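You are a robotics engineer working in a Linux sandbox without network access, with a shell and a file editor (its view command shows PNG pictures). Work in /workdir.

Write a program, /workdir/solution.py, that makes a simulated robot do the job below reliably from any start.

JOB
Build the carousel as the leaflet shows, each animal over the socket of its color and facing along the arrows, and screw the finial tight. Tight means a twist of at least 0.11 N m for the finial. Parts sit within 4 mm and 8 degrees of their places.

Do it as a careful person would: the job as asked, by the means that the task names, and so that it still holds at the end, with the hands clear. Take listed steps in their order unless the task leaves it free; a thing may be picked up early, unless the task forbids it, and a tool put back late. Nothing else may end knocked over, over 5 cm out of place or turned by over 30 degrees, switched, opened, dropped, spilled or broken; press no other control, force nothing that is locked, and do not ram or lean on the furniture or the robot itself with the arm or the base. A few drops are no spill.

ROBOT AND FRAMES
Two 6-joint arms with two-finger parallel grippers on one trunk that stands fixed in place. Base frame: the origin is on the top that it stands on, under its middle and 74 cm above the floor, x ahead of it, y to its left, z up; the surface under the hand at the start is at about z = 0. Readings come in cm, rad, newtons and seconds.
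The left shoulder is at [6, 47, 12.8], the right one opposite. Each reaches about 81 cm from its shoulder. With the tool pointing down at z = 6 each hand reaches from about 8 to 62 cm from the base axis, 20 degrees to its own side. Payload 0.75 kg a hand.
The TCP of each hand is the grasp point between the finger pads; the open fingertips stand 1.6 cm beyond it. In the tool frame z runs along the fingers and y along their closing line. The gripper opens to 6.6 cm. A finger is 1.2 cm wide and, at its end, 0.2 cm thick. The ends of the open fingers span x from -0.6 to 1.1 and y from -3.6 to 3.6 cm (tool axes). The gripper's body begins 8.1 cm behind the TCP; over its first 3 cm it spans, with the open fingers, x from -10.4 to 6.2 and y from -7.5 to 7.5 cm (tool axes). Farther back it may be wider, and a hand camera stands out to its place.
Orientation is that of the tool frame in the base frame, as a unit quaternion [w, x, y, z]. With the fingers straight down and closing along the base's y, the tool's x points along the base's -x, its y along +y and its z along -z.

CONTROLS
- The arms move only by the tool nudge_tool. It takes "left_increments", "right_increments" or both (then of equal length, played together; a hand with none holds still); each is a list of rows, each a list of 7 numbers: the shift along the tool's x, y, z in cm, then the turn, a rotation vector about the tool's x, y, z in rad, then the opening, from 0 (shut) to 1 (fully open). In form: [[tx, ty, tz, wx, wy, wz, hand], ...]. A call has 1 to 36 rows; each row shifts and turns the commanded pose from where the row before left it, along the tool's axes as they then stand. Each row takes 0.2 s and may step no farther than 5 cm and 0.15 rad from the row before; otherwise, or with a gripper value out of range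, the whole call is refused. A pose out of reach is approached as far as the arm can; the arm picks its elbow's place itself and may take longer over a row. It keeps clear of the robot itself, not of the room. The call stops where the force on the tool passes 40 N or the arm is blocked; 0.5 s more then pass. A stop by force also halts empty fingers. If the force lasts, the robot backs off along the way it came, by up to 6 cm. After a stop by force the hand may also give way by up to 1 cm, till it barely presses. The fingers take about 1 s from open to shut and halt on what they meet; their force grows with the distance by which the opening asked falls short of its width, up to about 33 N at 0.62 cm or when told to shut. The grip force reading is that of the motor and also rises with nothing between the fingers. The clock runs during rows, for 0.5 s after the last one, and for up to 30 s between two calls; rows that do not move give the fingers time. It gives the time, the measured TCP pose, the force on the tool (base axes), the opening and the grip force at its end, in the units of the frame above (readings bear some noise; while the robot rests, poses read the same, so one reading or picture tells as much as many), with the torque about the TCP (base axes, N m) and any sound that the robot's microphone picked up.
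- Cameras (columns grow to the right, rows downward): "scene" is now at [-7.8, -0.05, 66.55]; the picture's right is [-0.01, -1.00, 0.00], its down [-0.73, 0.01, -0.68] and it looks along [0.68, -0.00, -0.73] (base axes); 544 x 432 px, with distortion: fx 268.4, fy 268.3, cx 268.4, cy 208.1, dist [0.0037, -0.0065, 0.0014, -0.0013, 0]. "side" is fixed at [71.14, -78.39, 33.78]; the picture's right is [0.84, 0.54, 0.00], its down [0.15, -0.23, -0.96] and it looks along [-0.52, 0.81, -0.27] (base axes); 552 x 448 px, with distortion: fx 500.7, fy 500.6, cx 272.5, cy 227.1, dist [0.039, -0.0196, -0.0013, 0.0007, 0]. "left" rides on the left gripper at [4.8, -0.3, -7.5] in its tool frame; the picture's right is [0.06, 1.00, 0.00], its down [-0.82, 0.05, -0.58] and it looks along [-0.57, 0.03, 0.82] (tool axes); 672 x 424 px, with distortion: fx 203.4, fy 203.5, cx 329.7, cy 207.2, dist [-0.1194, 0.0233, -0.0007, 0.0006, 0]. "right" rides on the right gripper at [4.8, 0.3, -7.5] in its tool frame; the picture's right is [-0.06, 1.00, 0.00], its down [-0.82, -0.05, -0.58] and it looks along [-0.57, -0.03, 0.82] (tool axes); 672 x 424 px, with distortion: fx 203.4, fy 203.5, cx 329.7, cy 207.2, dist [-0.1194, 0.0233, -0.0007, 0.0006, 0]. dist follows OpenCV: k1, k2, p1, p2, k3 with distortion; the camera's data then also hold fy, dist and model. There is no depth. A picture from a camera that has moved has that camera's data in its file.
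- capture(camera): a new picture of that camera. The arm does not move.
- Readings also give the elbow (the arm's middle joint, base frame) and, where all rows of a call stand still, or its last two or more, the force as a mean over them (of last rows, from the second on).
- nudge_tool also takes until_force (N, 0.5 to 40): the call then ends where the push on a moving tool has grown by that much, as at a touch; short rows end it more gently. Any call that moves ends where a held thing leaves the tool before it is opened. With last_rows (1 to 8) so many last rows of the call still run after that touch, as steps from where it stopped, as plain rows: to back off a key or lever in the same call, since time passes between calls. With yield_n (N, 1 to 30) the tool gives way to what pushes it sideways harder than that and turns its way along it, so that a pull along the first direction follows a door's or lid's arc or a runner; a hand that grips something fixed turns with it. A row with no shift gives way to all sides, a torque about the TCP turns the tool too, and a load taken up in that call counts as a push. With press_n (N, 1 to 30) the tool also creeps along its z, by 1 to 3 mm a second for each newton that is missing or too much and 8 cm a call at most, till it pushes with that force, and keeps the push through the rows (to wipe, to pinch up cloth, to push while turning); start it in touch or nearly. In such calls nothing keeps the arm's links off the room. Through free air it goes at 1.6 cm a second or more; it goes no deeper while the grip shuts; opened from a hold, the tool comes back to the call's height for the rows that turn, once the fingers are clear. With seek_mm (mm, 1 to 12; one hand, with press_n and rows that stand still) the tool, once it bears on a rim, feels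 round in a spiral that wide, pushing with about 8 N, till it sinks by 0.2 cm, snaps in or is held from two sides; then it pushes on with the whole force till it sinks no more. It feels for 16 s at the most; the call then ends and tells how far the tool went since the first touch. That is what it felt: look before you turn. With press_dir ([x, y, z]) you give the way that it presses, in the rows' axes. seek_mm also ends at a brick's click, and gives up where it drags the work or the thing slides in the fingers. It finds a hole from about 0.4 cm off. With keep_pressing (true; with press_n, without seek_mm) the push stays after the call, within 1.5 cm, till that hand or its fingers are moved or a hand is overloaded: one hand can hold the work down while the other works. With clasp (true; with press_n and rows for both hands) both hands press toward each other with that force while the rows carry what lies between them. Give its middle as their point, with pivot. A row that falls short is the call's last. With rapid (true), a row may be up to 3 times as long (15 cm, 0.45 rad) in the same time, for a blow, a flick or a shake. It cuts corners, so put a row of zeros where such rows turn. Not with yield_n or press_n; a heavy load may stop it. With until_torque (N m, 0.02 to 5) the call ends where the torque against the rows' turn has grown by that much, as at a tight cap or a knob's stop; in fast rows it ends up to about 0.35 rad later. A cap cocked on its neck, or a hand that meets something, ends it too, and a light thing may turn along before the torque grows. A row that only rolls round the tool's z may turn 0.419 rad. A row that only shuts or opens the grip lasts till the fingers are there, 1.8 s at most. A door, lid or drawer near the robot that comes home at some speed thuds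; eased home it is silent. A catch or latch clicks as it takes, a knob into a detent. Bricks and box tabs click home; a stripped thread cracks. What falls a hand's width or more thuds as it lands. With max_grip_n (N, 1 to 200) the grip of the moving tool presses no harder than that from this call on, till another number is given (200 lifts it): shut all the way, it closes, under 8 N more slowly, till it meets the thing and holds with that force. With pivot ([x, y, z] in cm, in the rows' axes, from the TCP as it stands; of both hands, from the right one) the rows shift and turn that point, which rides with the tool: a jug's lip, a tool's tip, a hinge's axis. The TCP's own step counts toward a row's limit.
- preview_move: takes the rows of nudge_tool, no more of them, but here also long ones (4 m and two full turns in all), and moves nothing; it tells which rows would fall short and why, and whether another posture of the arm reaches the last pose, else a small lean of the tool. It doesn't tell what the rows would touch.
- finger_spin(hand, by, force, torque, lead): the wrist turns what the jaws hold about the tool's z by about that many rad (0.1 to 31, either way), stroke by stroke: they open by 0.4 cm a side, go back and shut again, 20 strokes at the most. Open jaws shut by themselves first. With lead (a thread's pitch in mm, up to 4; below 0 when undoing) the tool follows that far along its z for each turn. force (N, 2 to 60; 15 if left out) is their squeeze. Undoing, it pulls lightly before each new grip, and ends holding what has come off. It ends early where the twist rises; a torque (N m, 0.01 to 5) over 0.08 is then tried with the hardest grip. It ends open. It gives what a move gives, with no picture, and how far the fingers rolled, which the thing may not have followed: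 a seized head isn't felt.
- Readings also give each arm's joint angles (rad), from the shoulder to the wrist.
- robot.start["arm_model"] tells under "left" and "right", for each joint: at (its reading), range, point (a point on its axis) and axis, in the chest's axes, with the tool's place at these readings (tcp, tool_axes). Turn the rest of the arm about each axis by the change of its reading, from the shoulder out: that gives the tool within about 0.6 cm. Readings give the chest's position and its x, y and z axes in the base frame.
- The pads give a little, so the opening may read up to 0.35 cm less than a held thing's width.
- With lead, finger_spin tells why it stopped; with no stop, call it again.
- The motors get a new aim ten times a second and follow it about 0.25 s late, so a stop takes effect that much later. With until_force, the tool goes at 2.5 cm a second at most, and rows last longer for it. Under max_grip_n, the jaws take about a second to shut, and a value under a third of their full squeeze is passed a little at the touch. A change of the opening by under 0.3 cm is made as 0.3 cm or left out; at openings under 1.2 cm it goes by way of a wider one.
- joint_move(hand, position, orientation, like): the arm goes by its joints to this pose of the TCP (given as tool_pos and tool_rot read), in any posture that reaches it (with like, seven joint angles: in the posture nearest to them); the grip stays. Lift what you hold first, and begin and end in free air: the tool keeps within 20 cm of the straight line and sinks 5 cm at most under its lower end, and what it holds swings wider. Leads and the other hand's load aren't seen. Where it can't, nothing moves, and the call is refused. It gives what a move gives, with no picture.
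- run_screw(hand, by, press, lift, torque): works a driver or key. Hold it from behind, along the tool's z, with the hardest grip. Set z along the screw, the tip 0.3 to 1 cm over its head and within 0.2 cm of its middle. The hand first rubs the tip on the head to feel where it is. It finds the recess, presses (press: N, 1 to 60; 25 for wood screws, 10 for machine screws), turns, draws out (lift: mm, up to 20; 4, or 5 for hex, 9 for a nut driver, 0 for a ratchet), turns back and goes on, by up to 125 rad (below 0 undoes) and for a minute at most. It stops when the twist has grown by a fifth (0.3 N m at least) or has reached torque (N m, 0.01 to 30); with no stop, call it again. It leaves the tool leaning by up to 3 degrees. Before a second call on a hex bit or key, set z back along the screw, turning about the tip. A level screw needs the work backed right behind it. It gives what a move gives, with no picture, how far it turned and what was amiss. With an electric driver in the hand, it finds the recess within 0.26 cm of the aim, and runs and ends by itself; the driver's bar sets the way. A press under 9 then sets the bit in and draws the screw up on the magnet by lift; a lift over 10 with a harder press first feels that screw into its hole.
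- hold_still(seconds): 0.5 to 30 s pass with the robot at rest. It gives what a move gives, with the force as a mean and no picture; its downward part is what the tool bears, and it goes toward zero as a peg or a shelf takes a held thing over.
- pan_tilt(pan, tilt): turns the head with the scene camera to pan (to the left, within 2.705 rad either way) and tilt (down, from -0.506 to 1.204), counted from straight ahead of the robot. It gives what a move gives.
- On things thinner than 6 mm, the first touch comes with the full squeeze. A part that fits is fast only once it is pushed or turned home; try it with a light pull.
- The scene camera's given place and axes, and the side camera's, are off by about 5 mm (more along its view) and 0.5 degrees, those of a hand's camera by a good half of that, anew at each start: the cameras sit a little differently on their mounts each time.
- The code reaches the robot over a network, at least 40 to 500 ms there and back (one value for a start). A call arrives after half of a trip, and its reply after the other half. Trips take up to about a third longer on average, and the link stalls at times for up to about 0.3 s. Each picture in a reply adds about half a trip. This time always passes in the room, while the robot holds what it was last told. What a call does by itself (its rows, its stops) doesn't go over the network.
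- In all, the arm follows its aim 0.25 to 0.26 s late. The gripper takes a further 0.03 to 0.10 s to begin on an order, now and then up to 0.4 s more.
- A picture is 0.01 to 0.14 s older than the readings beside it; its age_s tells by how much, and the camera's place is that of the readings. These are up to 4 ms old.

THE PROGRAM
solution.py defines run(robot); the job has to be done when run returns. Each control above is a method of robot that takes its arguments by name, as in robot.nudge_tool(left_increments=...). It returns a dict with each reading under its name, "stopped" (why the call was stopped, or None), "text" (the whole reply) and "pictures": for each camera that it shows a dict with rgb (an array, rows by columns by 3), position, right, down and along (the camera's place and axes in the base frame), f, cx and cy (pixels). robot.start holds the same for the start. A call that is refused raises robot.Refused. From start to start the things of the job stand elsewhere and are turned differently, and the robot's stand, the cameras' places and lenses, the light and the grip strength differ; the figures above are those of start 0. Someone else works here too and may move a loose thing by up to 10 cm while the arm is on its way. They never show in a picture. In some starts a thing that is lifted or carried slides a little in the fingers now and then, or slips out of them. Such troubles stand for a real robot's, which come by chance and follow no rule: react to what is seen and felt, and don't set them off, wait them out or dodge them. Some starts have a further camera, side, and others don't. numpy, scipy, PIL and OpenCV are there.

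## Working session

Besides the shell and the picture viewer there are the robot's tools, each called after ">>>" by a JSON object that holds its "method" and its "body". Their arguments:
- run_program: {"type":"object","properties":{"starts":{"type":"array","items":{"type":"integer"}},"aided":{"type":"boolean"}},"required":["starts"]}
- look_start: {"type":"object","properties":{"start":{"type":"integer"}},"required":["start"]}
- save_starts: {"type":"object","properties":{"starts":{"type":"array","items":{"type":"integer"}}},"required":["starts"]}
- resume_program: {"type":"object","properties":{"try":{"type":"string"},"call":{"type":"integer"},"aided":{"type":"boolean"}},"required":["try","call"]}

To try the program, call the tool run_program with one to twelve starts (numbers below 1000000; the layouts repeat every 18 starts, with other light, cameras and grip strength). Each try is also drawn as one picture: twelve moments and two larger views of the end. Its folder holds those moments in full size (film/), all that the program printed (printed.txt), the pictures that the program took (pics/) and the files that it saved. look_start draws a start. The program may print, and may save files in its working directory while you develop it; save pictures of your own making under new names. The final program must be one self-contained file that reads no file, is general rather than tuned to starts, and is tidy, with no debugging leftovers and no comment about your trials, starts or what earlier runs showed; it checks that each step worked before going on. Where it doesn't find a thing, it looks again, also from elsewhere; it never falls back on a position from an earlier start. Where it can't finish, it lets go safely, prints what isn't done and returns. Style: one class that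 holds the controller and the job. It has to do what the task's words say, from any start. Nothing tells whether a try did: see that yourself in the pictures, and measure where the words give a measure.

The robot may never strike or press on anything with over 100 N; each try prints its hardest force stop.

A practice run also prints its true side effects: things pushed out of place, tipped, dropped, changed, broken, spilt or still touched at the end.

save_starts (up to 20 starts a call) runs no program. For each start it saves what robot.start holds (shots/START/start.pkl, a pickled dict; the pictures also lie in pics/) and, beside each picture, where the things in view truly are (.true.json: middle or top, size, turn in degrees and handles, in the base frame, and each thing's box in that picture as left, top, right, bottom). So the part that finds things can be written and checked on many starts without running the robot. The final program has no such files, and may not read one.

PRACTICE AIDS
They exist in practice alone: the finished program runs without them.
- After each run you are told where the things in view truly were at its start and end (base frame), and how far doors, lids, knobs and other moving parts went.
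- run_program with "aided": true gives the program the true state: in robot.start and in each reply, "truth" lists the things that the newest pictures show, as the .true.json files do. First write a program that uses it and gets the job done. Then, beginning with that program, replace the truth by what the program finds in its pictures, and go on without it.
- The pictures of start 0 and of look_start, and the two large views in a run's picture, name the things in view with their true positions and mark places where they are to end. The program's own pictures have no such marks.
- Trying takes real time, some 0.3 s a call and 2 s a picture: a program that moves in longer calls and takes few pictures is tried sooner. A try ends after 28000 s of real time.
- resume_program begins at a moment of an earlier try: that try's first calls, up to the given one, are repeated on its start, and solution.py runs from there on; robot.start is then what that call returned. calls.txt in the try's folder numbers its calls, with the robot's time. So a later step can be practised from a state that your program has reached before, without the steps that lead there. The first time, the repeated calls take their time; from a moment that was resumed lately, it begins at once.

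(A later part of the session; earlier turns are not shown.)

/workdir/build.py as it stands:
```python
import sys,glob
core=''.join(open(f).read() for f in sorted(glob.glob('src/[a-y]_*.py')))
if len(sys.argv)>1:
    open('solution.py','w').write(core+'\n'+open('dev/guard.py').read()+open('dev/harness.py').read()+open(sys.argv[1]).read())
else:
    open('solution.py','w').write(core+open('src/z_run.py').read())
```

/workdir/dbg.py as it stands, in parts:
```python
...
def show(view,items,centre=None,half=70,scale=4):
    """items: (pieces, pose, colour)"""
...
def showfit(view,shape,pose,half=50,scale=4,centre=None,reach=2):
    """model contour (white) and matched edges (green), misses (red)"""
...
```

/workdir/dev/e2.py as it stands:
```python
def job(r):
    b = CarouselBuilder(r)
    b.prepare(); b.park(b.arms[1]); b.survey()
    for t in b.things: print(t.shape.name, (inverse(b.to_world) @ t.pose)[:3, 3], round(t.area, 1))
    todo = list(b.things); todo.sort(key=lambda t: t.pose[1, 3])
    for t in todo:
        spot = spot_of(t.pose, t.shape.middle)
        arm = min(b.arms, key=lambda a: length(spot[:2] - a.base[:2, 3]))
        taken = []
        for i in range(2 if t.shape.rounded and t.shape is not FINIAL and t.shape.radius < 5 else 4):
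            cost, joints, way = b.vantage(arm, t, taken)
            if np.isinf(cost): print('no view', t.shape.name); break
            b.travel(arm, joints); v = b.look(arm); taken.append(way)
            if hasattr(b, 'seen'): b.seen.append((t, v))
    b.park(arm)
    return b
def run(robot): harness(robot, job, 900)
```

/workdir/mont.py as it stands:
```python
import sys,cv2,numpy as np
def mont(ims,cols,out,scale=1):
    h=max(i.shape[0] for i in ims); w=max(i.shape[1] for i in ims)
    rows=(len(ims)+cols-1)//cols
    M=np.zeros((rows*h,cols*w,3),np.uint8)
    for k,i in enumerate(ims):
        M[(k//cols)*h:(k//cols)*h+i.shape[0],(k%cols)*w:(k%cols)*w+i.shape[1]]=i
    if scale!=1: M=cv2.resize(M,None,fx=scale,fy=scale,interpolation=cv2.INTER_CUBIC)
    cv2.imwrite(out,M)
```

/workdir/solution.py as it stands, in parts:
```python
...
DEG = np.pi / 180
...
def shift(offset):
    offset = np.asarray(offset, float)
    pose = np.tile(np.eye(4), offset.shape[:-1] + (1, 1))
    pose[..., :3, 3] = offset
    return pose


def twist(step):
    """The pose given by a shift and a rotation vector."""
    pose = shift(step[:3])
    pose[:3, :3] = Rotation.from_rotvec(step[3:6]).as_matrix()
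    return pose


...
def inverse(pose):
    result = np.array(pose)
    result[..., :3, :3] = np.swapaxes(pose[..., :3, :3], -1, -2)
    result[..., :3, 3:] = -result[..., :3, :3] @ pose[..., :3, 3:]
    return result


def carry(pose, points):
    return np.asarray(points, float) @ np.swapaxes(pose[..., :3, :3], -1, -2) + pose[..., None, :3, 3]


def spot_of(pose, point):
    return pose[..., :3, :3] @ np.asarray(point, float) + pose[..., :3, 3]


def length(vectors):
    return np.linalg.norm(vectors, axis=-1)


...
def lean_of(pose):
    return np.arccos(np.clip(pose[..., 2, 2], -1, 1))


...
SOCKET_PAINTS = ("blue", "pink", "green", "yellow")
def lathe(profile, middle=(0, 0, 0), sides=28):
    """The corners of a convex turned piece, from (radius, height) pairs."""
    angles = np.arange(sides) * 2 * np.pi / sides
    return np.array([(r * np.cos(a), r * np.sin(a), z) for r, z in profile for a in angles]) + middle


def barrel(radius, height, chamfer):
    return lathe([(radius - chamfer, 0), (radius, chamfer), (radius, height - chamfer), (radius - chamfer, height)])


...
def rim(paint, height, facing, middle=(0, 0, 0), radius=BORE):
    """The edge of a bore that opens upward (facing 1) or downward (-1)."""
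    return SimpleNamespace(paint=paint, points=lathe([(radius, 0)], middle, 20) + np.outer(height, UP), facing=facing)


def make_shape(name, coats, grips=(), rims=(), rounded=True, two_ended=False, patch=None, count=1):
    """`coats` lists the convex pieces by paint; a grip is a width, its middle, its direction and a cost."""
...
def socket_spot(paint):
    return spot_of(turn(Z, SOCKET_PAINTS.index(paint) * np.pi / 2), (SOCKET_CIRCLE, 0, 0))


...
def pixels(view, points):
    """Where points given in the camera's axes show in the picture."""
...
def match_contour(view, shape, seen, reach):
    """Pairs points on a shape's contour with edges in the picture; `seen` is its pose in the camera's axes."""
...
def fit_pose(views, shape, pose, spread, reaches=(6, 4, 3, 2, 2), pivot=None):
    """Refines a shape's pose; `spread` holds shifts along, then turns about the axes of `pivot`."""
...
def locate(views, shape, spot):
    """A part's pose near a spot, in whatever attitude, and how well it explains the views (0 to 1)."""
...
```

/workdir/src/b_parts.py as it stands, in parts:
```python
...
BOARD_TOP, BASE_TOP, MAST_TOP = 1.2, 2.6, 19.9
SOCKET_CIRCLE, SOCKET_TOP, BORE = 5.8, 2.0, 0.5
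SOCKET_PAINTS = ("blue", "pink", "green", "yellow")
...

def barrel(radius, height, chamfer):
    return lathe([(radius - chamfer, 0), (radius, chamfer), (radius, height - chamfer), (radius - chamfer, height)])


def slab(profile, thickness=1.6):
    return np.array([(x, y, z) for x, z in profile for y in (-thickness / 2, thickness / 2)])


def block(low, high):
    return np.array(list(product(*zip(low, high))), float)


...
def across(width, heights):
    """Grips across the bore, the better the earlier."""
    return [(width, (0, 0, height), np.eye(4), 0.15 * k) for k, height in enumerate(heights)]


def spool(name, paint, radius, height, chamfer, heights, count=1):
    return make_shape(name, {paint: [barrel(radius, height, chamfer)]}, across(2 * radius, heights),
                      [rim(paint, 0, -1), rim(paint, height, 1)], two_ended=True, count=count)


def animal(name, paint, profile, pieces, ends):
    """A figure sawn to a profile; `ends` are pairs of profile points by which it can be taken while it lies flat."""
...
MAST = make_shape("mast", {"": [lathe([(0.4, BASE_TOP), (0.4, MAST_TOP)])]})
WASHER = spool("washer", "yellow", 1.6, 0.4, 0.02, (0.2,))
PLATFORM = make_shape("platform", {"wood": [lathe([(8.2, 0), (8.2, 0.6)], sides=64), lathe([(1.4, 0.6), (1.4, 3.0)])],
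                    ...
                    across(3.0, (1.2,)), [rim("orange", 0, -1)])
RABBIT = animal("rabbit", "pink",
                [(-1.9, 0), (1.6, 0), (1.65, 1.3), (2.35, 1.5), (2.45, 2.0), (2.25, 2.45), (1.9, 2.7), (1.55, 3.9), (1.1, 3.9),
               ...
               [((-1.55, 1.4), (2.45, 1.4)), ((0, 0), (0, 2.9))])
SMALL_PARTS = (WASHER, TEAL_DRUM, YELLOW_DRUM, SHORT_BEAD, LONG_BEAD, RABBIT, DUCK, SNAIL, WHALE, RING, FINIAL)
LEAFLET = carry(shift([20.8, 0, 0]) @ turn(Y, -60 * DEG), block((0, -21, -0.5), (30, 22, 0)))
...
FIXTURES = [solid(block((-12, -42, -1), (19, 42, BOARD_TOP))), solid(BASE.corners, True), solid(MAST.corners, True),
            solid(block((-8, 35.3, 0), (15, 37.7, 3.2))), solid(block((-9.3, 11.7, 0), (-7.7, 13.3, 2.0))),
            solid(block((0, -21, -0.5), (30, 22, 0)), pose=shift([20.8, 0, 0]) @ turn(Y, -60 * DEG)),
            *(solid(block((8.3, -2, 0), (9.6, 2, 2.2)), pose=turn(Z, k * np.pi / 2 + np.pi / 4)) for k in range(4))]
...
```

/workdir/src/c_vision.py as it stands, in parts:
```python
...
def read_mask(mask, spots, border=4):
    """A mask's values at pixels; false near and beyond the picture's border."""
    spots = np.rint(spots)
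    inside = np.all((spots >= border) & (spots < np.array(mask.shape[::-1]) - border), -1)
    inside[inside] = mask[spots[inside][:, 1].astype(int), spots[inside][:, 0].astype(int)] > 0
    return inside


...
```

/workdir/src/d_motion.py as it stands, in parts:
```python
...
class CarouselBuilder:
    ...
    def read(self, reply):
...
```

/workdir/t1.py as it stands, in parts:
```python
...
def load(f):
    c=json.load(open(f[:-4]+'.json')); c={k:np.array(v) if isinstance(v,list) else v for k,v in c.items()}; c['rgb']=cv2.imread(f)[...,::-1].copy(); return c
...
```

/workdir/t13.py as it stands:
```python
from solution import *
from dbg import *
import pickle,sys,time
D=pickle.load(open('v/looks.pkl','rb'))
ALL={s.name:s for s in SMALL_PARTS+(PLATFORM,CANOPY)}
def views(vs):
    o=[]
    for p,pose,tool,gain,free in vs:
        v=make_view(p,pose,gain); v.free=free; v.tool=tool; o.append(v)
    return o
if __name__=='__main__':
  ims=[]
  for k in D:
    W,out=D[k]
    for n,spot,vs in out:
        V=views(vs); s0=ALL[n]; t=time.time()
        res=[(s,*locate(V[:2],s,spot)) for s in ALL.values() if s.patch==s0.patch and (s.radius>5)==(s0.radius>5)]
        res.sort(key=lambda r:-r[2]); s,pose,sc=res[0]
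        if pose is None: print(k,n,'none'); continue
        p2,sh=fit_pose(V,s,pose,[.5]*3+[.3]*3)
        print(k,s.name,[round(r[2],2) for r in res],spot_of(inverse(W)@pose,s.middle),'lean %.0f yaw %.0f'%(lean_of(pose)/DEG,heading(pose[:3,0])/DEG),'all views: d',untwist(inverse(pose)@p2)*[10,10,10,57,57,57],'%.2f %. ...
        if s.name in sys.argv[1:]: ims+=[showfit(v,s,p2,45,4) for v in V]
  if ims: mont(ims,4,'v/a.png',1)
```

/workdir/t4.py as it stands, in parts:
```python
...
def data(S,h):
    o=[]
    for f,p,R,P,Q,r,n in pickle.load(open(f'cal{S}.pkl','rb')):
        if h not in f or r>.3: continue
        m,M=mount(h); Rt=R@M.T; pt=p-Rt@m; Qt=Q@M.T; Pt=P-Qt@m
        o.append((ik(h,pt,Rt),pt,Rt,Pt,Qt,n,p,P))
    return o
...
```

View /workdir/v/b.png

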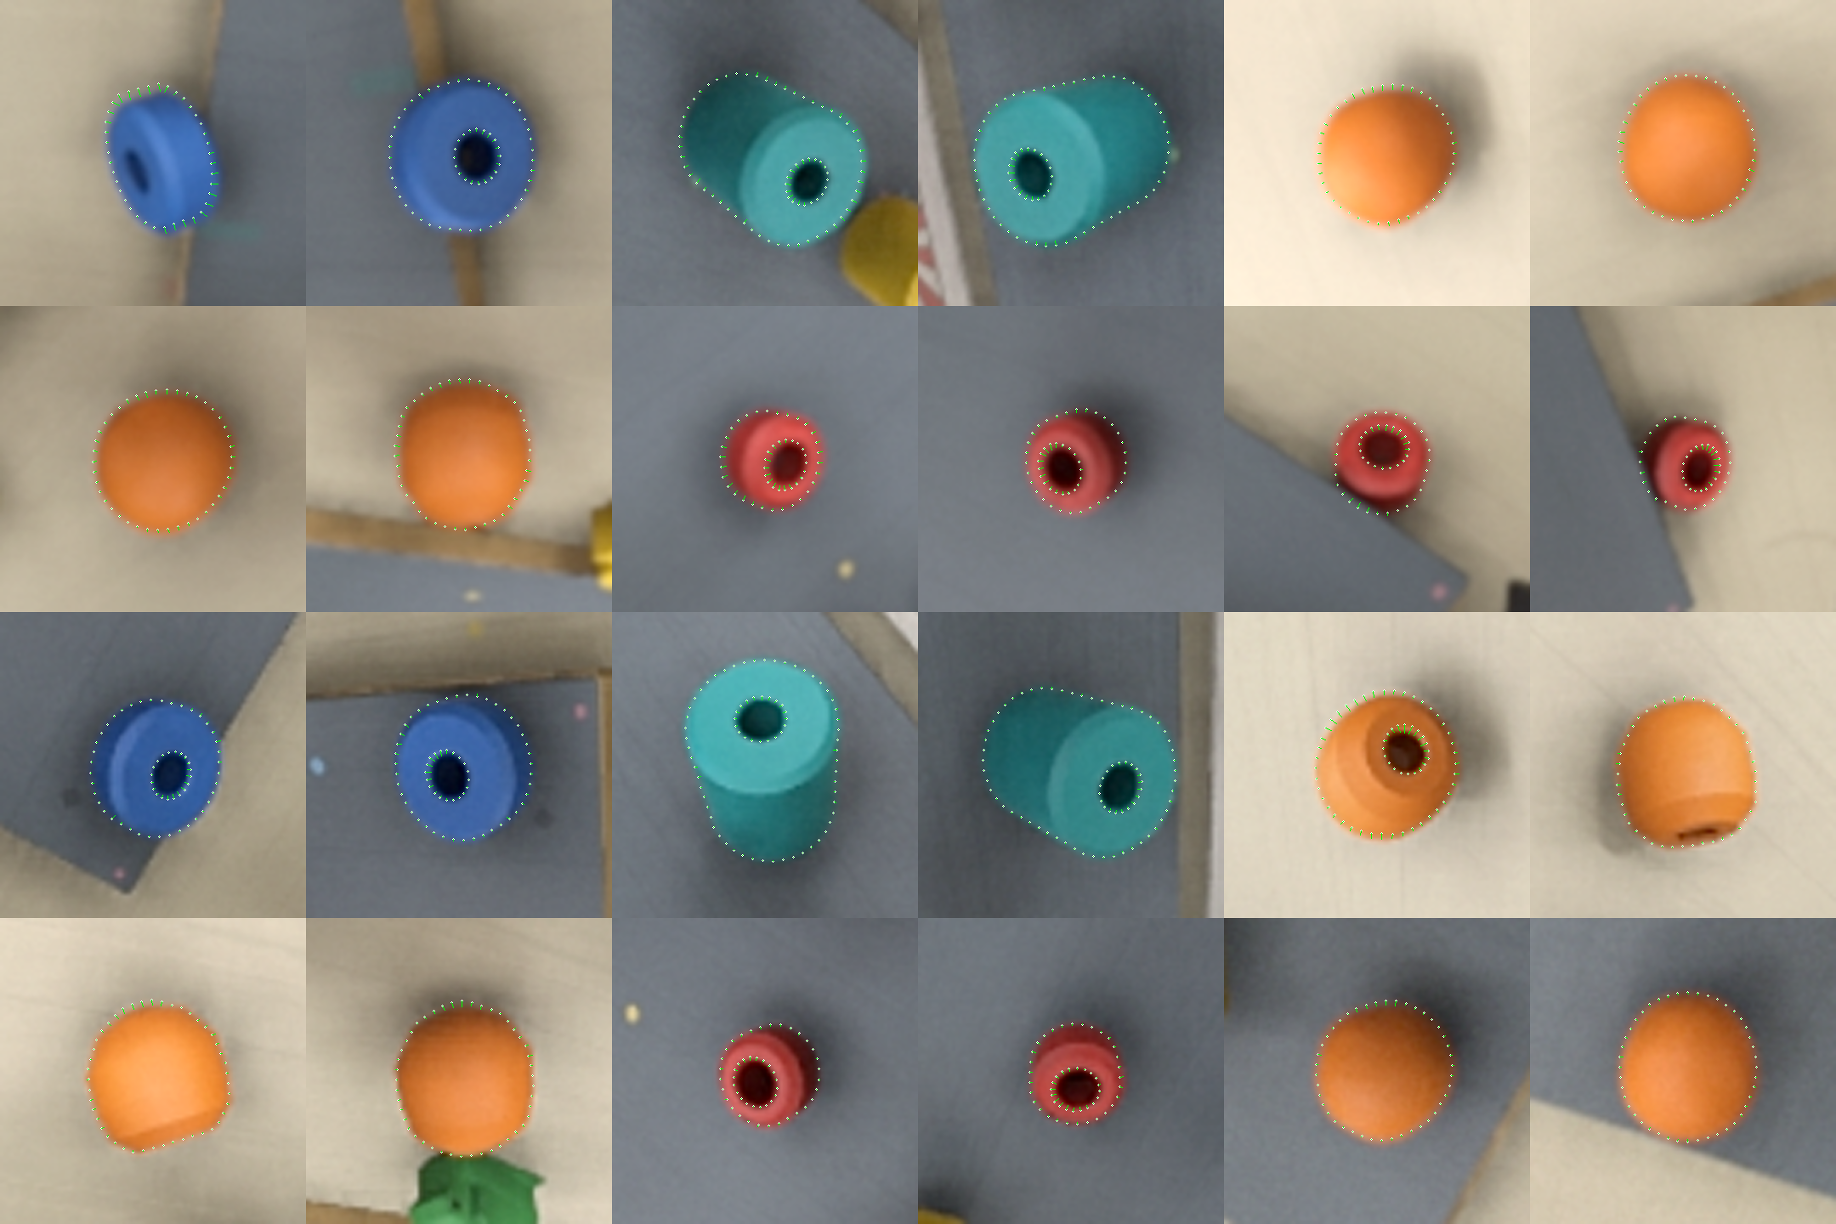

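```bash
cd /workdir && cat > t16.py <<'E'
from t13 import *
import solution as S
from scipy.optimize import least_squares
DATA={}
for k in D:
    W,out=D[k]
    for n,spot,vs in out:
        V=views(vs); s0=ALL[n]
        res=[(s,*locate(V[:2],s,spot)) for s in ALL.values() if s.patch==s0.patch and (s.radius>5)==(s0.radius>5)]
        res.sort(key=lambda r:-r[2]); s,pose,sc=res[0]
        if pose is None or sc<.6: continue
        DATA.setdefault(s.name,[]).append((k,vs,fit_pose(V,s,pose,[.5]*3+[.3]*3)[0]))
pickle.dump(DATA,open('v/data.pkl','wb'))
E
python3 t16.py
cat > t17.py <<'E'
from t13 import *
import solution as S
from scipy.optimize import least_squares
DATA=pickle.load(open('v/data.pkl','rb'))
def fitshape(name,build,theta,sig,iters=4,data=None):
    """build(theta)->shape with the same corner layout; each view has its own small shift"""
    theta=np.array(theta,float); t0=theta.copy(); sig=np.array(sig,float)
    inst=[(views(vs),pose) for k,vs,pose in (data or DATA[name])]
    for it in range(iters):
        sh=build(theta); M=[]
        for i,(V,pose) in enumerate(inst):
            for v in V:
                seen=inverse(v.pose)@pose
                pts,n,e,_=match_contour(v,sh,seen,3 if it==0 else 2)
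                if len(pts)<8: continue
                C=np.concatenate([sh.corners]+[r.points for r in sh.rims])
                # each point as a blend of the two corners whose segment passes through it
                segs=[];o=0
                for p in sh.pieces:
                    c=carry(seen,p); h=cv2.convexHull(np.float32(c[:,:2]/c[:,2:]),returnPoints=False)[:,0]+o; segs+=list(zip(h,np.roll(h,-1))); o+=len(p)
                segs+=[(j,j) for j in range(o,len(C))]; segs=np.array(segs)
                A,B=C[segs[:,0]],C[segs[:,1]]; f=np.clip(((pts[:,None]-A)*(B-A)).sum(2)/(((B-A)**2).sum(1)+1e-9),0,1)
                j=length(A+f[...,None]*(B-A)-pts[:,None]).argmin(1)
                M.append((i,v,segs[j],f[np.arange(len(j)),j][:,None],n,e))
        nt=len(theta); ni=len(inst)
        def res(x,raw=False):
            s=build(x[:nt]); C=np.concatenate([s.corners]+[r.points for r in s.rims]); o=[]
            for m,(i,v,sg,f,n,e) in enumerate(M):
                seen=shift(x[nt+6*ni+3*m:][:3])@inverse(v.pose)@inst[i][1]@twist(x[nt+6*i:nt+6*i+6])
                o.append(((pixels(v,carry(seen,C[sg[:,0]]*(1-f)+C[sg[:,1]]*f))*n).sum(1)-e)/.4)
            o=np.concatenate(o)
            if raw: return o*.4
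            o=np.sign(o)*np.sqrt(np.log1p(o*o))
            return np.r_[o,(x[:nt]-t0)/sig,x[nt:nt+6*ni]/.3,x[nt+6*ni:]/.025]
        x=least_squares(res,np.r_[theta,np.zeros(6*ni+3*len(M))],max_nfev=6).x
        theta=x[:nt]; inst=[(V,p@twist(x[nt+6*i:nt+6*i+6])) for i,(V,p) in enumerate(inst)]
    print(name,np.round(theta,2).tolist(),'med',np.median(np.abs(res(x,True))).round(2),'z',[round(spot_of(p,build(theta).middle)[2],2) for V,p in inst],'lean',[round(lean_of(p)/DEG) for V,p in inst],flush=True)
    return theta,inst
def sp(paint):
    return lambda t: make_shape('x',{paint:[barrel(*t[:3])]},(),[rim(paint,0,-1,radius=t[3]),rim(paint,t[1],1,radius=t[3])])
if __name__=='__main__':
  for n,p,t in (('teal drum','teal',(1.5,3.6,.2,.5)),('yellow drum','yellow',(1.5,3.6,.2,.5)),('crown ring','blue',(1.4,1.2,.2,.5)),('short bead','red',(.95,1.2,.2,.5)),('long bead','purple',(.95,2.8,.2,.5)),('washer','yellow',(1.6,.4,.02,.5))):
    fitshape(n,sp(p),t,[.1,.02,.1,.1])
  fitshape('finial',lambda t:make_shape('x',{'orange':[lathe([(t[0],0),(t[1],t[2]),(t[3],1.0),(t[4],1.5),(t[5],2.0),(t[6],2.4),(.65,t[7]),(.2,t[8])])]},(),[rim('orange',0,-1,radius=t[9])]),[.9,1.4,.5,1.5,1.45,1.3,1.0,2.7,2.85,.45],[.2]*10,6)
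  fitshape('platform',lambda t:make_shape("p", {"wood": [lathe([(t[0], 0), (t[0], t[1])], sides=64), lathe([(t[2], t[1]), (t[2], 3.0)])],**{paint: [lathe([(t[3], t[1]), (t[3], t[4])], socket_spot(paint)*t[5]/5.8)] for paint in SOCKET_PAINTS}},(),[rim("wood", 3.0, 1,radius=t[6]), *(rim(paint, t[4], 1, socket_spot(paint)*t[5]/5.8,t[7]) for paint in SOCKET_PAINTS)]),[8.2,.6,1.4,.95,2,5.8,.5,.5],[.1,.3,.1,.1,.3,.1,.1,.1])
  fitshape('canopy',lambda t:make_shape("c", {"striped": [lathe([(t[0], 0), (t[0], t[1]), (t[2], t[3])], sides=48)],"red": [lathe([(t[2], t[3]), (t[2], 4.2)])]},(),[rim("red", 4.2, 1,radius=t[4])]),[8.8,.8,1.3,2.9,.5],[.1,.3,.1,.3,.1])
E
time python3 t17.py
```

```text
teal drum [1.5, 3.58, 0.15, 0.45] med 0.14 z [np.float64(3.01), np.float64(3.07)] lean [1, 0]
yellow drum [1.5, 3.56, 0.16, 0.44] med 0.12 z [np.float64(3.11), np.float64(3.19), np.float64(3.15)] lean [1, 0, 1]
crown ring [1.4, 1.18, 0.19, 0.44] med 0.17 z [np.float64(1.3), np.float64(1.96)] lean [57, 2]
short bead [0.94, 1.18, 0.19, 0.44] med 0.17 z [np.float64(1.86), np.float64(0.58), np.float64(1.79)] lean [1, 3, 1]
long bead [0.94, 2.77, 0.16, 0.45] med 0.25 z [np.float64(2.6), np.float64(1.44), np.float64(2.53), np.float64(2.65), np.float64(1.65)] lean [0, 1, 1, 0, 1]
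washer [1.6, 0.36, 0.09, 0.51] med 0.3 z [np.float64(2.39)] lean [1]
finial [0.94, 1.33, 0.34, 1.44, 1.46, 1.32, 1.04, 2.64, 2.8, 0.43] med 0.15 z [np.float64(1.3), np.float64(1.43), np.float64(2.67)] lean [1, 123, 2]
platform [8.16, 0.77, 1.4, 0.99, 2.14, 5.81, 0.44, 0.4] med 0.19 z [np.float64(2.77), np.float64(2.8)] lean [0, 0]
canopy [8.81, 0.86, 1.27, 2.6, 0.43] med 0.2 z [np.float64(3.42), np.float64(3.31)] lean [0, 0]
real	0m13.534s
user	0m22.519s
sys	0m0.320s
```

```bash
cd /workdir && cat > t18.py <<'E'
from t17 import *
import re
src=open('src/b_parts.py').read()
S.BORE=.45
ims=[]
for n in ('RABBIT','DUCK','WHALE','SNAIL'):
    i=src.index(n+' = animal('); j=src.index(')])\n',i)+3
    name,paint,prof,pcs,ends=eval(src[i+len(n)+9:j]); prof=np.array(prof)
    def build(t):
        s=animal(name,paint,t.reshape(-1,2),pcs,ends) if 0 else None
        P=t.reshape(-1,2); back=P[sel]; top=np.interp(lathe([(.45,0)],sides=20)[:,0],*back[back[:,0].argsort()].T)
        return make_shape(name,{paint:[slab(P[list(p)]) for p in pcs]},(),[rim(paint,0,-1,radius=.45),rim(paint,top,1,radius=.45)],rounded=False)
    sel=(np.abs(prof[:,0])<1.3)&(prof[:,1]>2)&(prof[:,1]<3.1)
    sig=np.full(prof.shape,.12); sig[prof[:,1]==0,1]=.002
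    t,inst=fitshape(name,build,prof.ravel(),sig.ravel(),5); s=build(t)
    print(np.ptp(s.corners,axis=0))
    for V,p in inst[:2]:
        for v in V[:3]: ims.append(showfit(v,s,fit_pose([v],s,p,[.05]*3+[.002]*3,(2,2))[0],52,3))
mont(ims,6,'v/a.png',1)
E
time python3 t18.py
```

```text
rabbit [-1.78, 0.0, 1.56, 0.0, 1.69, 1.28, 2.45, 1.55, 2.52, 1.98, 2.17, 2.33, 1.89, 2.67, 1.57, 3.81, 1.13, 3.76, 1.0, 2.64, 0.59, 2.21, -0.78, 2.33, -1.63, 1.75, -2.1, 1.2, -2.59, 1.12, -2.58, 0.58, -2.05, 0.48] med 0.17 z [np.float64(1.92), np.float64(3.22)] lean [1, 0]
[5.1  1.6  3.81]
duck [-1.6, -0.0, 1.38, 0.0, 2.11, 0.65, 2.04, 1.46, 1.65, 2.05, 2.06, 2.58, 2.5, 2.76, 2.06, 3.12, 1.84, 3.52, 1.2, 3.69, 0.72, 3.3, 0.75, 2.17, -1.23, 2.08, -2.31, 2.51, -2.54, 2.53, -2.37, 0.8] med 0.19 z [np.float64(0.82), np.float64(3.09)] lean [90, 1]
[5.04 1.6  3.69]
whale [-1.01, -0.0, 1.95, 0.0, 2.58, 0.61, 2.56, 1.77, 1.95, 2.56, 0.78, 2.73, -0.64, 2.24, -1.42, 1.62, -1.73, 2.04, -1.39, 2.87, -2.05, 2.79, -2.54, 2.97, -2.45, 2.06, -2.03, 0.63] med 0.17 z [np.float64(0.76), np.float64(0.78)] lean [89, 88]
[5.12 1.6  2.97]
snail [-2.36, -0.0, 1.87, 0.0, 2.23, 0.44, 2.23, 1.58, 2.63, 1.94, 2.43, 2.46, 1.72, 2.56, 1.45, 2.03, 1.48, 1.05, 1.19, 0.86, 0.98, 2.1, 0.4, 2.9, -0.52, 3.04, -1.47, 2.53, -1.82, 1.55, -1.64, 0.46] med 0.19 z [np.float64(1.52), np.float64(1.51)] lean [1, 1]
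[5.   1.6  3.04]
real	0m8.883s
user	0m15.406s
sys	0m0.308s
```

View /workdir/v/a.png

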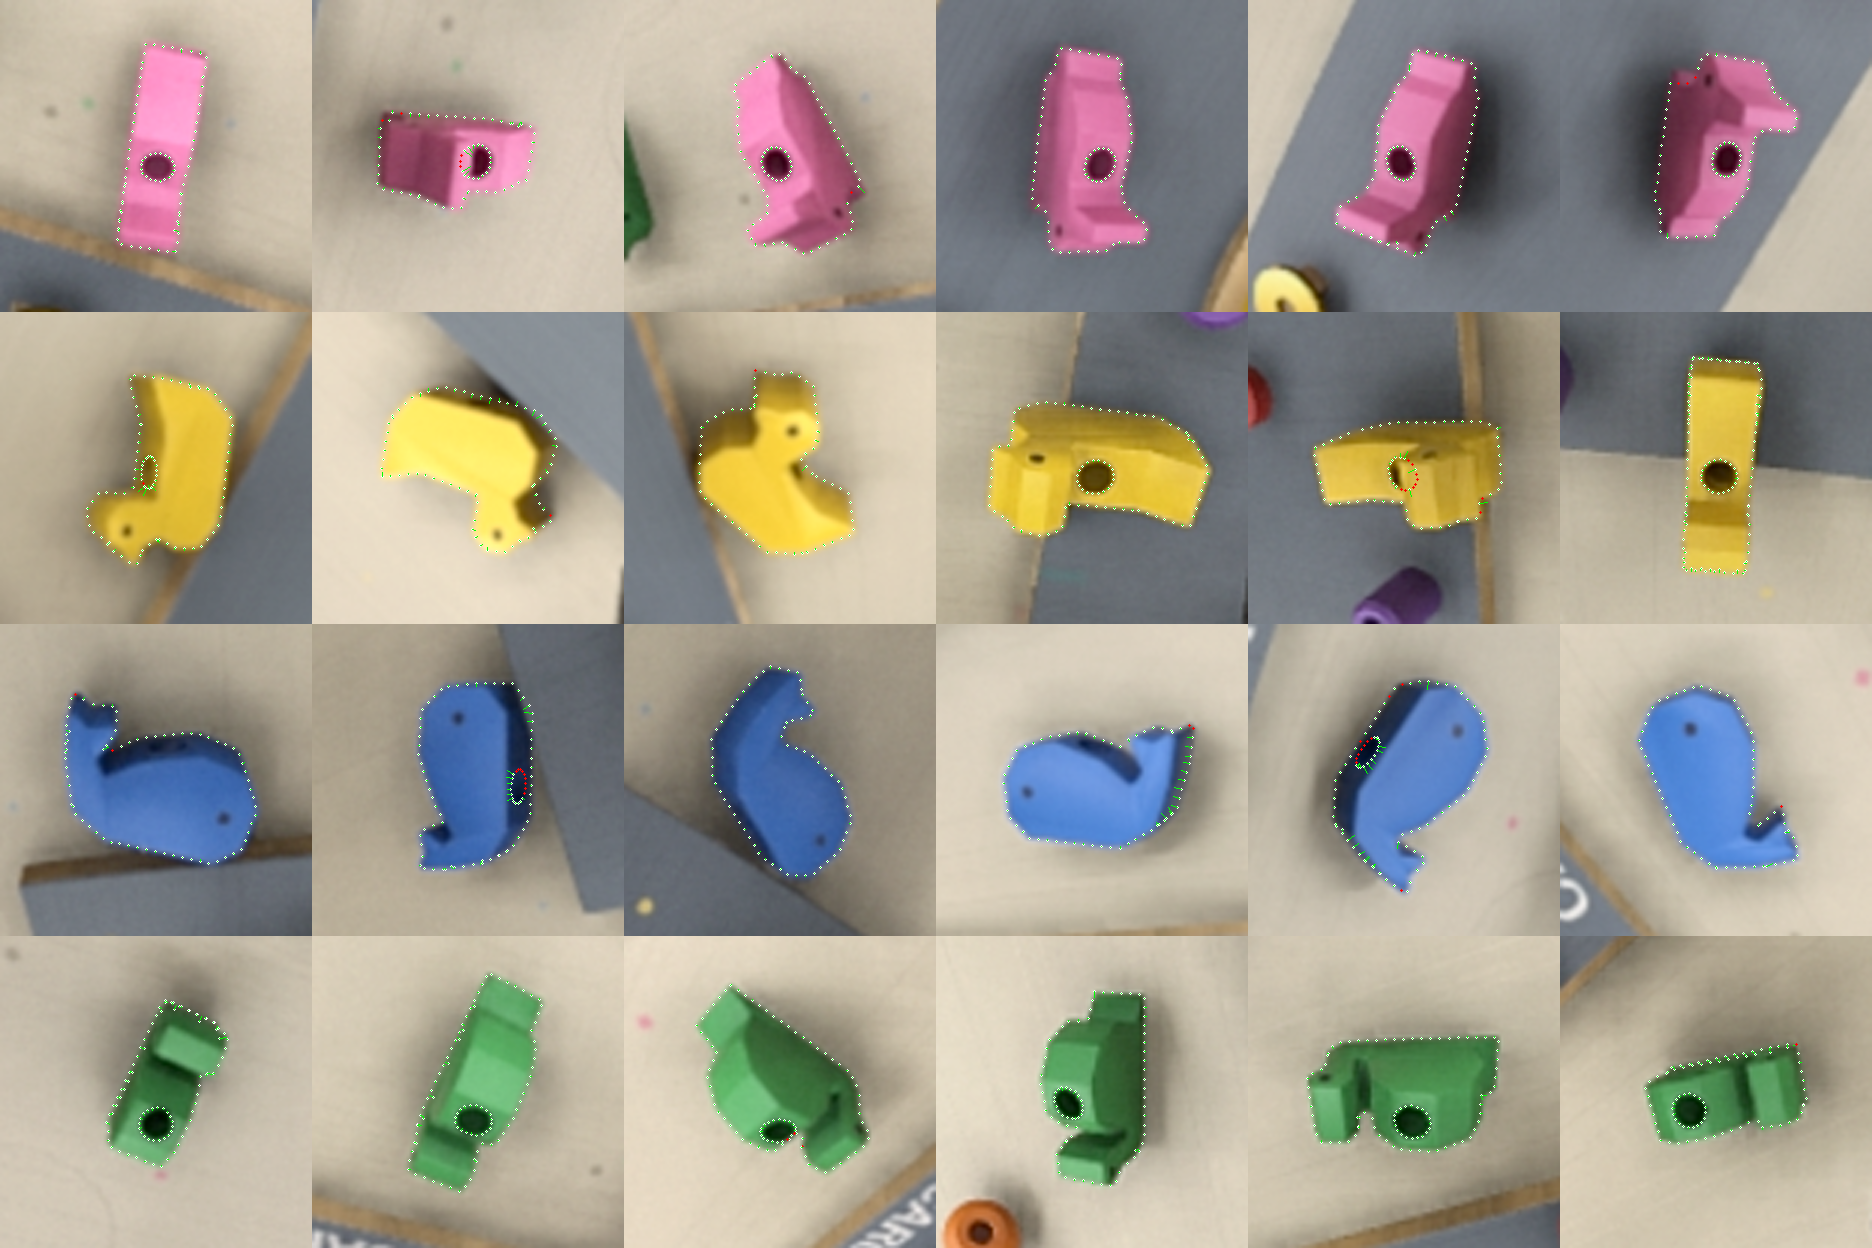

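```bash
cd /workdir && python3 - <<'E'
s=open('src/b_parts.py').read()
def rep(a,b,n=1):
    global s
    assert s.count(a)>=1,a
    s=s.replace(a,b)
rep('SOCKET_CIRCLE, SOCKET_TOP, BORE = 5.8, 2.0, 0.5','SOCKET_CIRCLE, SOCKET_FLOOR, SOCKET_TOP, BORE = 5.8, 0.8, 2.2, 0.45')
a=s.index('WASHER = spool('); b=s.index('SMALL_PARTS =')
s=s[:a]+'''WASHER = spool("washer", "yellow", 1.6, 0.4, 0.04, (0.2,))
PLATFORM = make_shape("platform", {"wood": [barrel(8.2, SOCKET_FLOOR, 0.1, 64), lathe([(1.4, SOCKET_FLOOR), (1.4, 3.0)])],
                                   **{paint: [lathe([(1.0, SOCKET_FLOOR), (1.0, SOCKET_TOP)], socket_spot(paint))]
                                      for paint in SOCKET_PAINTS}}, across(2.8, (2.1,)),
                      [rim("wood", 3.0, 1), *(rim(paint, SOCKET_TOP, 1, socket_spot(paint), 0.42) for paint in SOCKET_PAINTS)])
TEAL_DRUM = spool("teal drum", "teal", 1.5, 3.6, 0.15, (1.8, 2.6, 1.0))
YELLOW_DRUM = spool("yellow drum", "yellow", 1.5, 3.6, 0.15, (1.8, 2.6, 1.0))
POLE = make_shape("pole", {"white": [barrel(0.4, 9.2, 0.1)]}, across(0.8, (6.0, 7.5, 4.6)), two_ended=True, count=4)
SHORT_BEAD = spool("short bead", "red", 0.95, 1.2, 0.2, (0.6, 0.85), count=2)
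LONG_BEAD = spool("long bead", "purple", 0.95, 2.8, 0.2, (1.4, 2.0), count=2)
CANOPY = make_shape("canopy", {"striped": [lathe([(8.8, 0), (8.8, 0.85), (1.3, 2.6)], sides=48)],
                               "red": [lathe([(1.3, 2.6), (1.3, 4.2)])]},
                    across(2.6, (3.5, 3.8)), [rim("red", 4.2, 1)], patch="red")
RING = spool("crown ring", "blue", 1.4, 1.2, 0.2, (0.6, 0.85))
FINIAL = make_shape("finial", {"orange": [lathe([(0.92, 0), (1.33, 0.35), (1.45, 1.0), (1.46, 1.5), (1.32, 2.0),
                                                 (1.04, 2.4), (0.65, 2.65), (0.2, 2.8)])]},
                    across(2.9, (1.3,)), [rim("orange", 0, -1, radius=0.43)])
RABBIT = animal("rabbit", "pink",
                [(-1.8, 0), (1.55, 0), (1.7, 1.3), (2.45, 1.55), (2.5, 2.0), (2.2, 2.35), (1.9, 2.65), (1.55, 3.8), (1.1, 3.8),
                 (1.0, 2.65), (0.6, 2.2), (-0.8, 2.35), (-1.65, 1.75), (-2.1, 1.2), (-2.6, 1.1), (-2.6, 0.6), (-2.05, 0.5)],
                [(0, 1, 2, 10, 11, 12, 13, 16), (2, 3, 4, 5, 6, 9, 10), (6, 7, 8, 9), (13, 14, 15, 16)],
                [((-2.6, 0.8), (1.65, 0.8)), ((-0.2, 0), (-0.2, 2.3))])
DUCK = animal("duck", "yellow",
              [(-1.6, 0), (1.4, 0), (2.1, 0.65), (2.05, 1.45), (1.65, 2.05), (2.05, 2.55), (2.55, 2.75), (2.05, 3.1), (1.85, 3.5),
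               (1.2, 3.7), (0.7, 3.3), (0.75, 2.15), (-1.25, 2.1), (-2.3, 2.5), (-2.55, 2.5), (-2.35, 0.8)],
              [(0, 1, 2, 3, 4, 11, 12, 15), (4, 5, 7, 8, 9, 10, 11), (5, 6, 7), (12, 13, 14, 15)],
              [((-2.4, 1.2), (2.1, 1.2)), ((-0.4, 0), (-0.4, 2.15))])
WHALE = animal("whale", "blue",
               [(-1.0, 0), (1.95, 0), (2.6, 0.6), (2.55, 1.75), (1.95, 2.55), (0.8, 2.75), (-0.65, 2.25), (-1.4, 1.6), (-1.75, 2.05),
                (-1.4, 2.9), (-2.05, 2.8), (-2.55, 3.0), (-2.45, 2.05), (-2.05, 0.65)],
               [(0, 1, 2, 3, 4, 5, 6, 7, 13), (7, 8, 12, 13), (8, 10, 11, 12), (8, 9, 10)],
               [((-2.45, 1.6), (2.55, 1.4)), ((1.0, 0), (1.0, 2.75))])
SNAIL = animal("snail", "green",
               [(-2.35, 0), (1.85, 0), (2.25, 0.45), (2.25, 1.6), (2.65, 1.95), (2.45, 2.45), (1.7, 2.55), (1.45, 2.05), (1.5, 1.05),
                (1.2, 0.85), (1.0, 2.1), (0.4, 2.9), (-0.5, 3.05), (-1.45, 2.55), (-1.8, 1.55), (-1.65, 0.45)],
               [(9, 10, 11, 12, 13, 14, 15), (0, 1, 2, 8, 9, 15), (2, 3, 7, 8), (3, 4, 5, 6, 7)],
               [((-1.8, 1.2), (2.25, 1.1)), ((-0.2, 0), (-0.2, 3.0))])
'''+s[b:]
rep('''def barrel(radius, height, chamfer):
    return lathe([(radius - chamfer, 0), (radius, chamfer), (radius, height - chamfer), (radius - chamfer, height)])''',
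'''def barrel(radius, height, chamfer, sides=28):
    return lathe([(radius - chamfer, 0), (radius, chamfer), (radius, height - chamfer), (radius - chamfer, height)], sides=sides)''')
open('src/b_parts.py','w').write(s)
E
python3 - <<'E'
import cv2,glob
from mont import mont
print(sorted(glob.glob('/workdir/runs/008_start13/pics/*'))[:8], len(glob.glob('/workdir/runs/008_start13/pics/*.png')))
E
cd /workdir; cat > t19.py <<'E'
from t13 import *
ims=[]
for k in (6,13):
    W,out=D[k]
    for n,spot,vs in out:
        for v in views(vs):
            for tgt in ((-8.5,12.5,2),(0,0,19.9),(-5.5,36.5,4),(8.9*.707,8.9*.707,2)):
                c=spot_of(inverse(v.pose),tgt); u=pixels(v,c)
                if c[2]>4 and length(c)<19 and read_mask(v.free,u[None],40)[0]:
                    ims.append(show(v,[([block(-f.half,f.half)],f.pose,(0,0,255)) for f in FIXTURES[3:5]+FIXTURES[6:]],u,50,3))
print(len(ims)); mont(ims[:18],6,'v/a.png')
E
python3 build.py dev/e2.py; python3 t19.py
```

```text
['/workdir/runs/008_start13/pics/000_left.json', '/workdir/runs/008_start13/pics/000_left.png', '/workdir/runs/008_start13/pics/000_right.json', '/workdir/runs/008_start13/pics/000_right.png', '/workdir/runs/008_start13/pics/000_scene.json', '/workdir/runs/008_start13/pics/000_scene.png', '/workdir/runs/008_start13/pics/000_side.json', '/workdir/runs/008_start13/pics/000_side.png'] 66
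11
```

View /workdir/v/a.png

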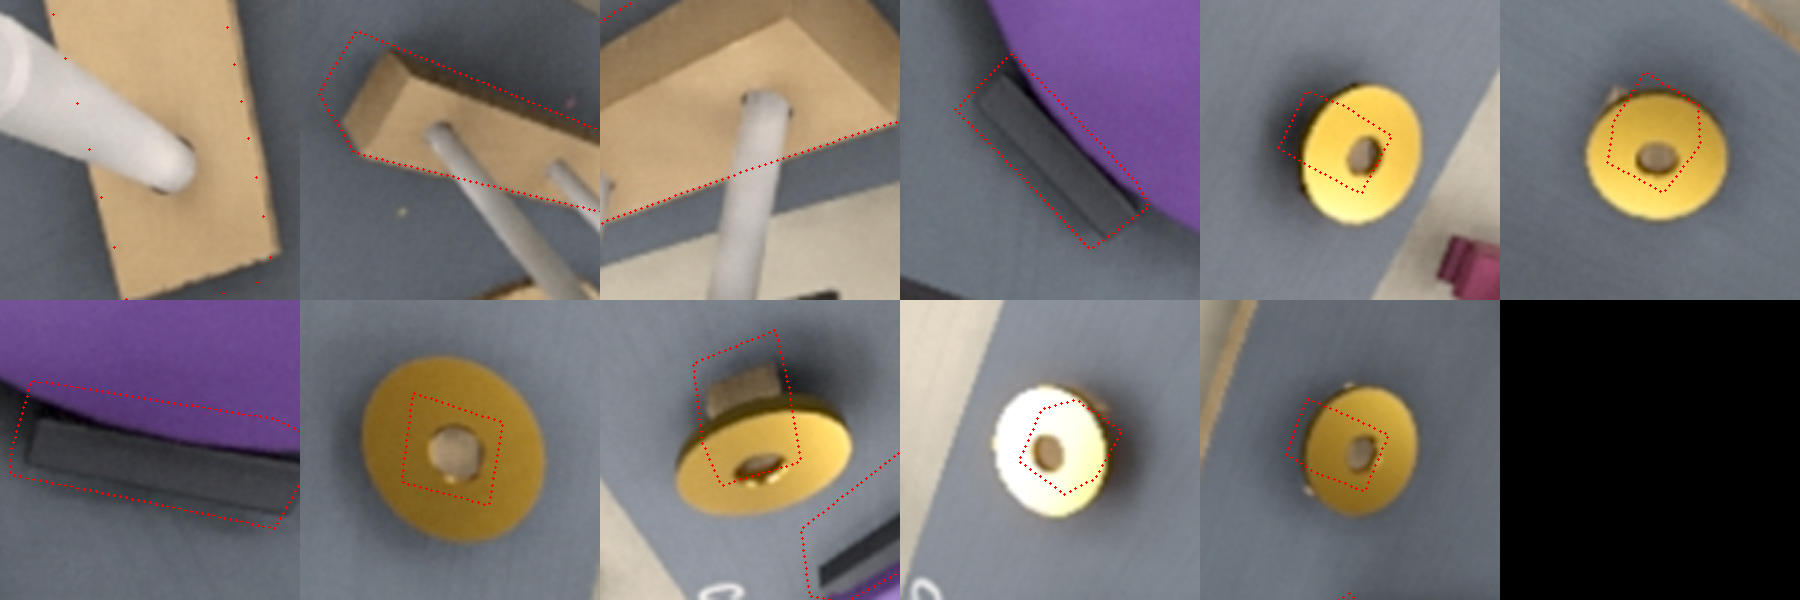

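```bash
cd /workdir && python3 - <<'E'
import pickle
st,log=pickle.load(open('runs/008_start4/log.pkl','rb'))
n,k,x=log[-1]
print(n,len(list(k.values())[0])); print(x['text']); print(list(x.keys()))
n,k,x=log[-3]
print(x['text'][:1500])
E
tail -5 runs/008_start4/printed.txt; head -12 runs/008_start4/calls.txt; ls runs/008_start4
```

```text
nudge_tool 17
clock: 118.8
left_tool_pos: [27.05, 46.26, 25.46]
left_tool_rot: [0.215, -0.008, 0.976, -0.029]
left_force: [0.5, -0.3, -0.2]
left_torque: [0.0, 0.02, 0.03]
left_width: 6.6
left_finger_force: 0.0
left_joint angles: [-0.026, -0.78, 0.0, 2.175, 0.066, 1.316, -0.012]
left_elbow: [-10.88, 46.6, 38.29]
right_tool_pos: [18.62, -38.41, 8.29]
right_tool_rot: [-0.281, 0.26, 0.924, 0.014]
right_force: [-1.0, -1.2, -3.4]
right_torque: [0.07, 0.26, 0.01]
right_width: 6.6
right_finger_force: 0.1
right_joint angles: [0.223, -0.206, 0.0, 2.433, 0.288, 1.424, 0.654]
right_elbow: [5.7, -47.11, 43.4]
right hand out of reach, approached as far as the arm can: row 5 (row 5: the arm would meet the robot's body; short by 0.6 cm and 0.14 rad)
right joints allow a turn about the tool's z of: [2.269, -3.665]
chest position: [0.02, 0.02, 12.83]
chest axes: [[1.0, 0.0, 0.0], [0.0, 1.0, 0.0], [0.0, 0.0, 1.0]]
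head pan, tilt: [0.0, 1.0]
['stopped', 'text', 'clock', 'left_tool_pos', 'left_tool_rot', 'left_force', 'left_torque', 'left_width', 'left_finger_force', 'left_joint angles', 'left_elbow', 'right_tool_pos', 'right_tool_rot', 'right_force', 'right_torque', 'right_width', 'right_finger_force', 'right_joint angles', 'right_elbow', 'right hand out of reach, approached as far as the arm can', "right joints allow a turn about the tool's z of", 'chest position', 'chest axes', 'head pan, tilt', 'truth', 'pictures']
clock: 116.8
left_tool_pos: [27.05, 46.26, 25.46]
left_tool_rot: [0.215, -0.008, 0.976, -0.029]
left_force: [-0.7, -0.4, 0.7]
left_torque: [-0.03, 0.0, 0.0]
left_width: 6.6
left_finger_force: 0.0
left_joint angles: [-0.026, -0.78, 0.0, 2.175, 0.066, 1.316, -0.012]
left_elbow: [-10.88, 46.6, 38.29]
right_tool_pos: [20.99, -39.69, 7.48]
right_tool_rot: [-0.32, 0.414, 0.839, 0.149]
right_force: [4.9, 0.8, -2.4]
right_torque: [-0.03, -0.21, -0.08]
right_width: 6.6
right_finger_force: 0.0
right_joint angles: [-0.126, -0.134, 0.0, 2.473, 0.485, 1.389, 0.555]
right_elbow: [7.89, -47.21, 43.3]
right joints allow a turn about the tool's z of: [2.443, -3.491]
chest position: [0.02, 0.02, 12.83]
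chest axes: [[1.0, 0.0, 0.0], [0.0, 1.0, 0.0], [0.0, 0.0, 1.0]]
head pan, tilt: [0.0, 1.0]
    ~~~~~~~~~^^^^^^^^^^^^^^^^^^^^^^^^^^^^^^^^^^^^^^^^^^^^^^^^^^^^^^^^^^^^^^^^^^^^^^^^^^^^^^
  File "solution.py", line 680, in play
    raise Setback(f"the {arm.name} arm stopped: {reply['stopped']}")
<run_path>.Setback: the right arm stopped: None
calls 59 clock 118.8 cpu 4
1 1.0 s nudge_tool
2 5.9 s nudge_tool
3 7.2 s nudge_tool
4 11.6 s nudge_tool
5 12.8 s pan_tilt
6 12.9 s capture
7 14.6 s nudge_tool
8 14.7 s capture
9 18.0 s nudge_tool
10 18.1 s capture
11 20.9 s nudge_tool
12 21.1 s capture
calls.txt
film
film.png
log.pkl
pics
printed.txt
solution.py
```

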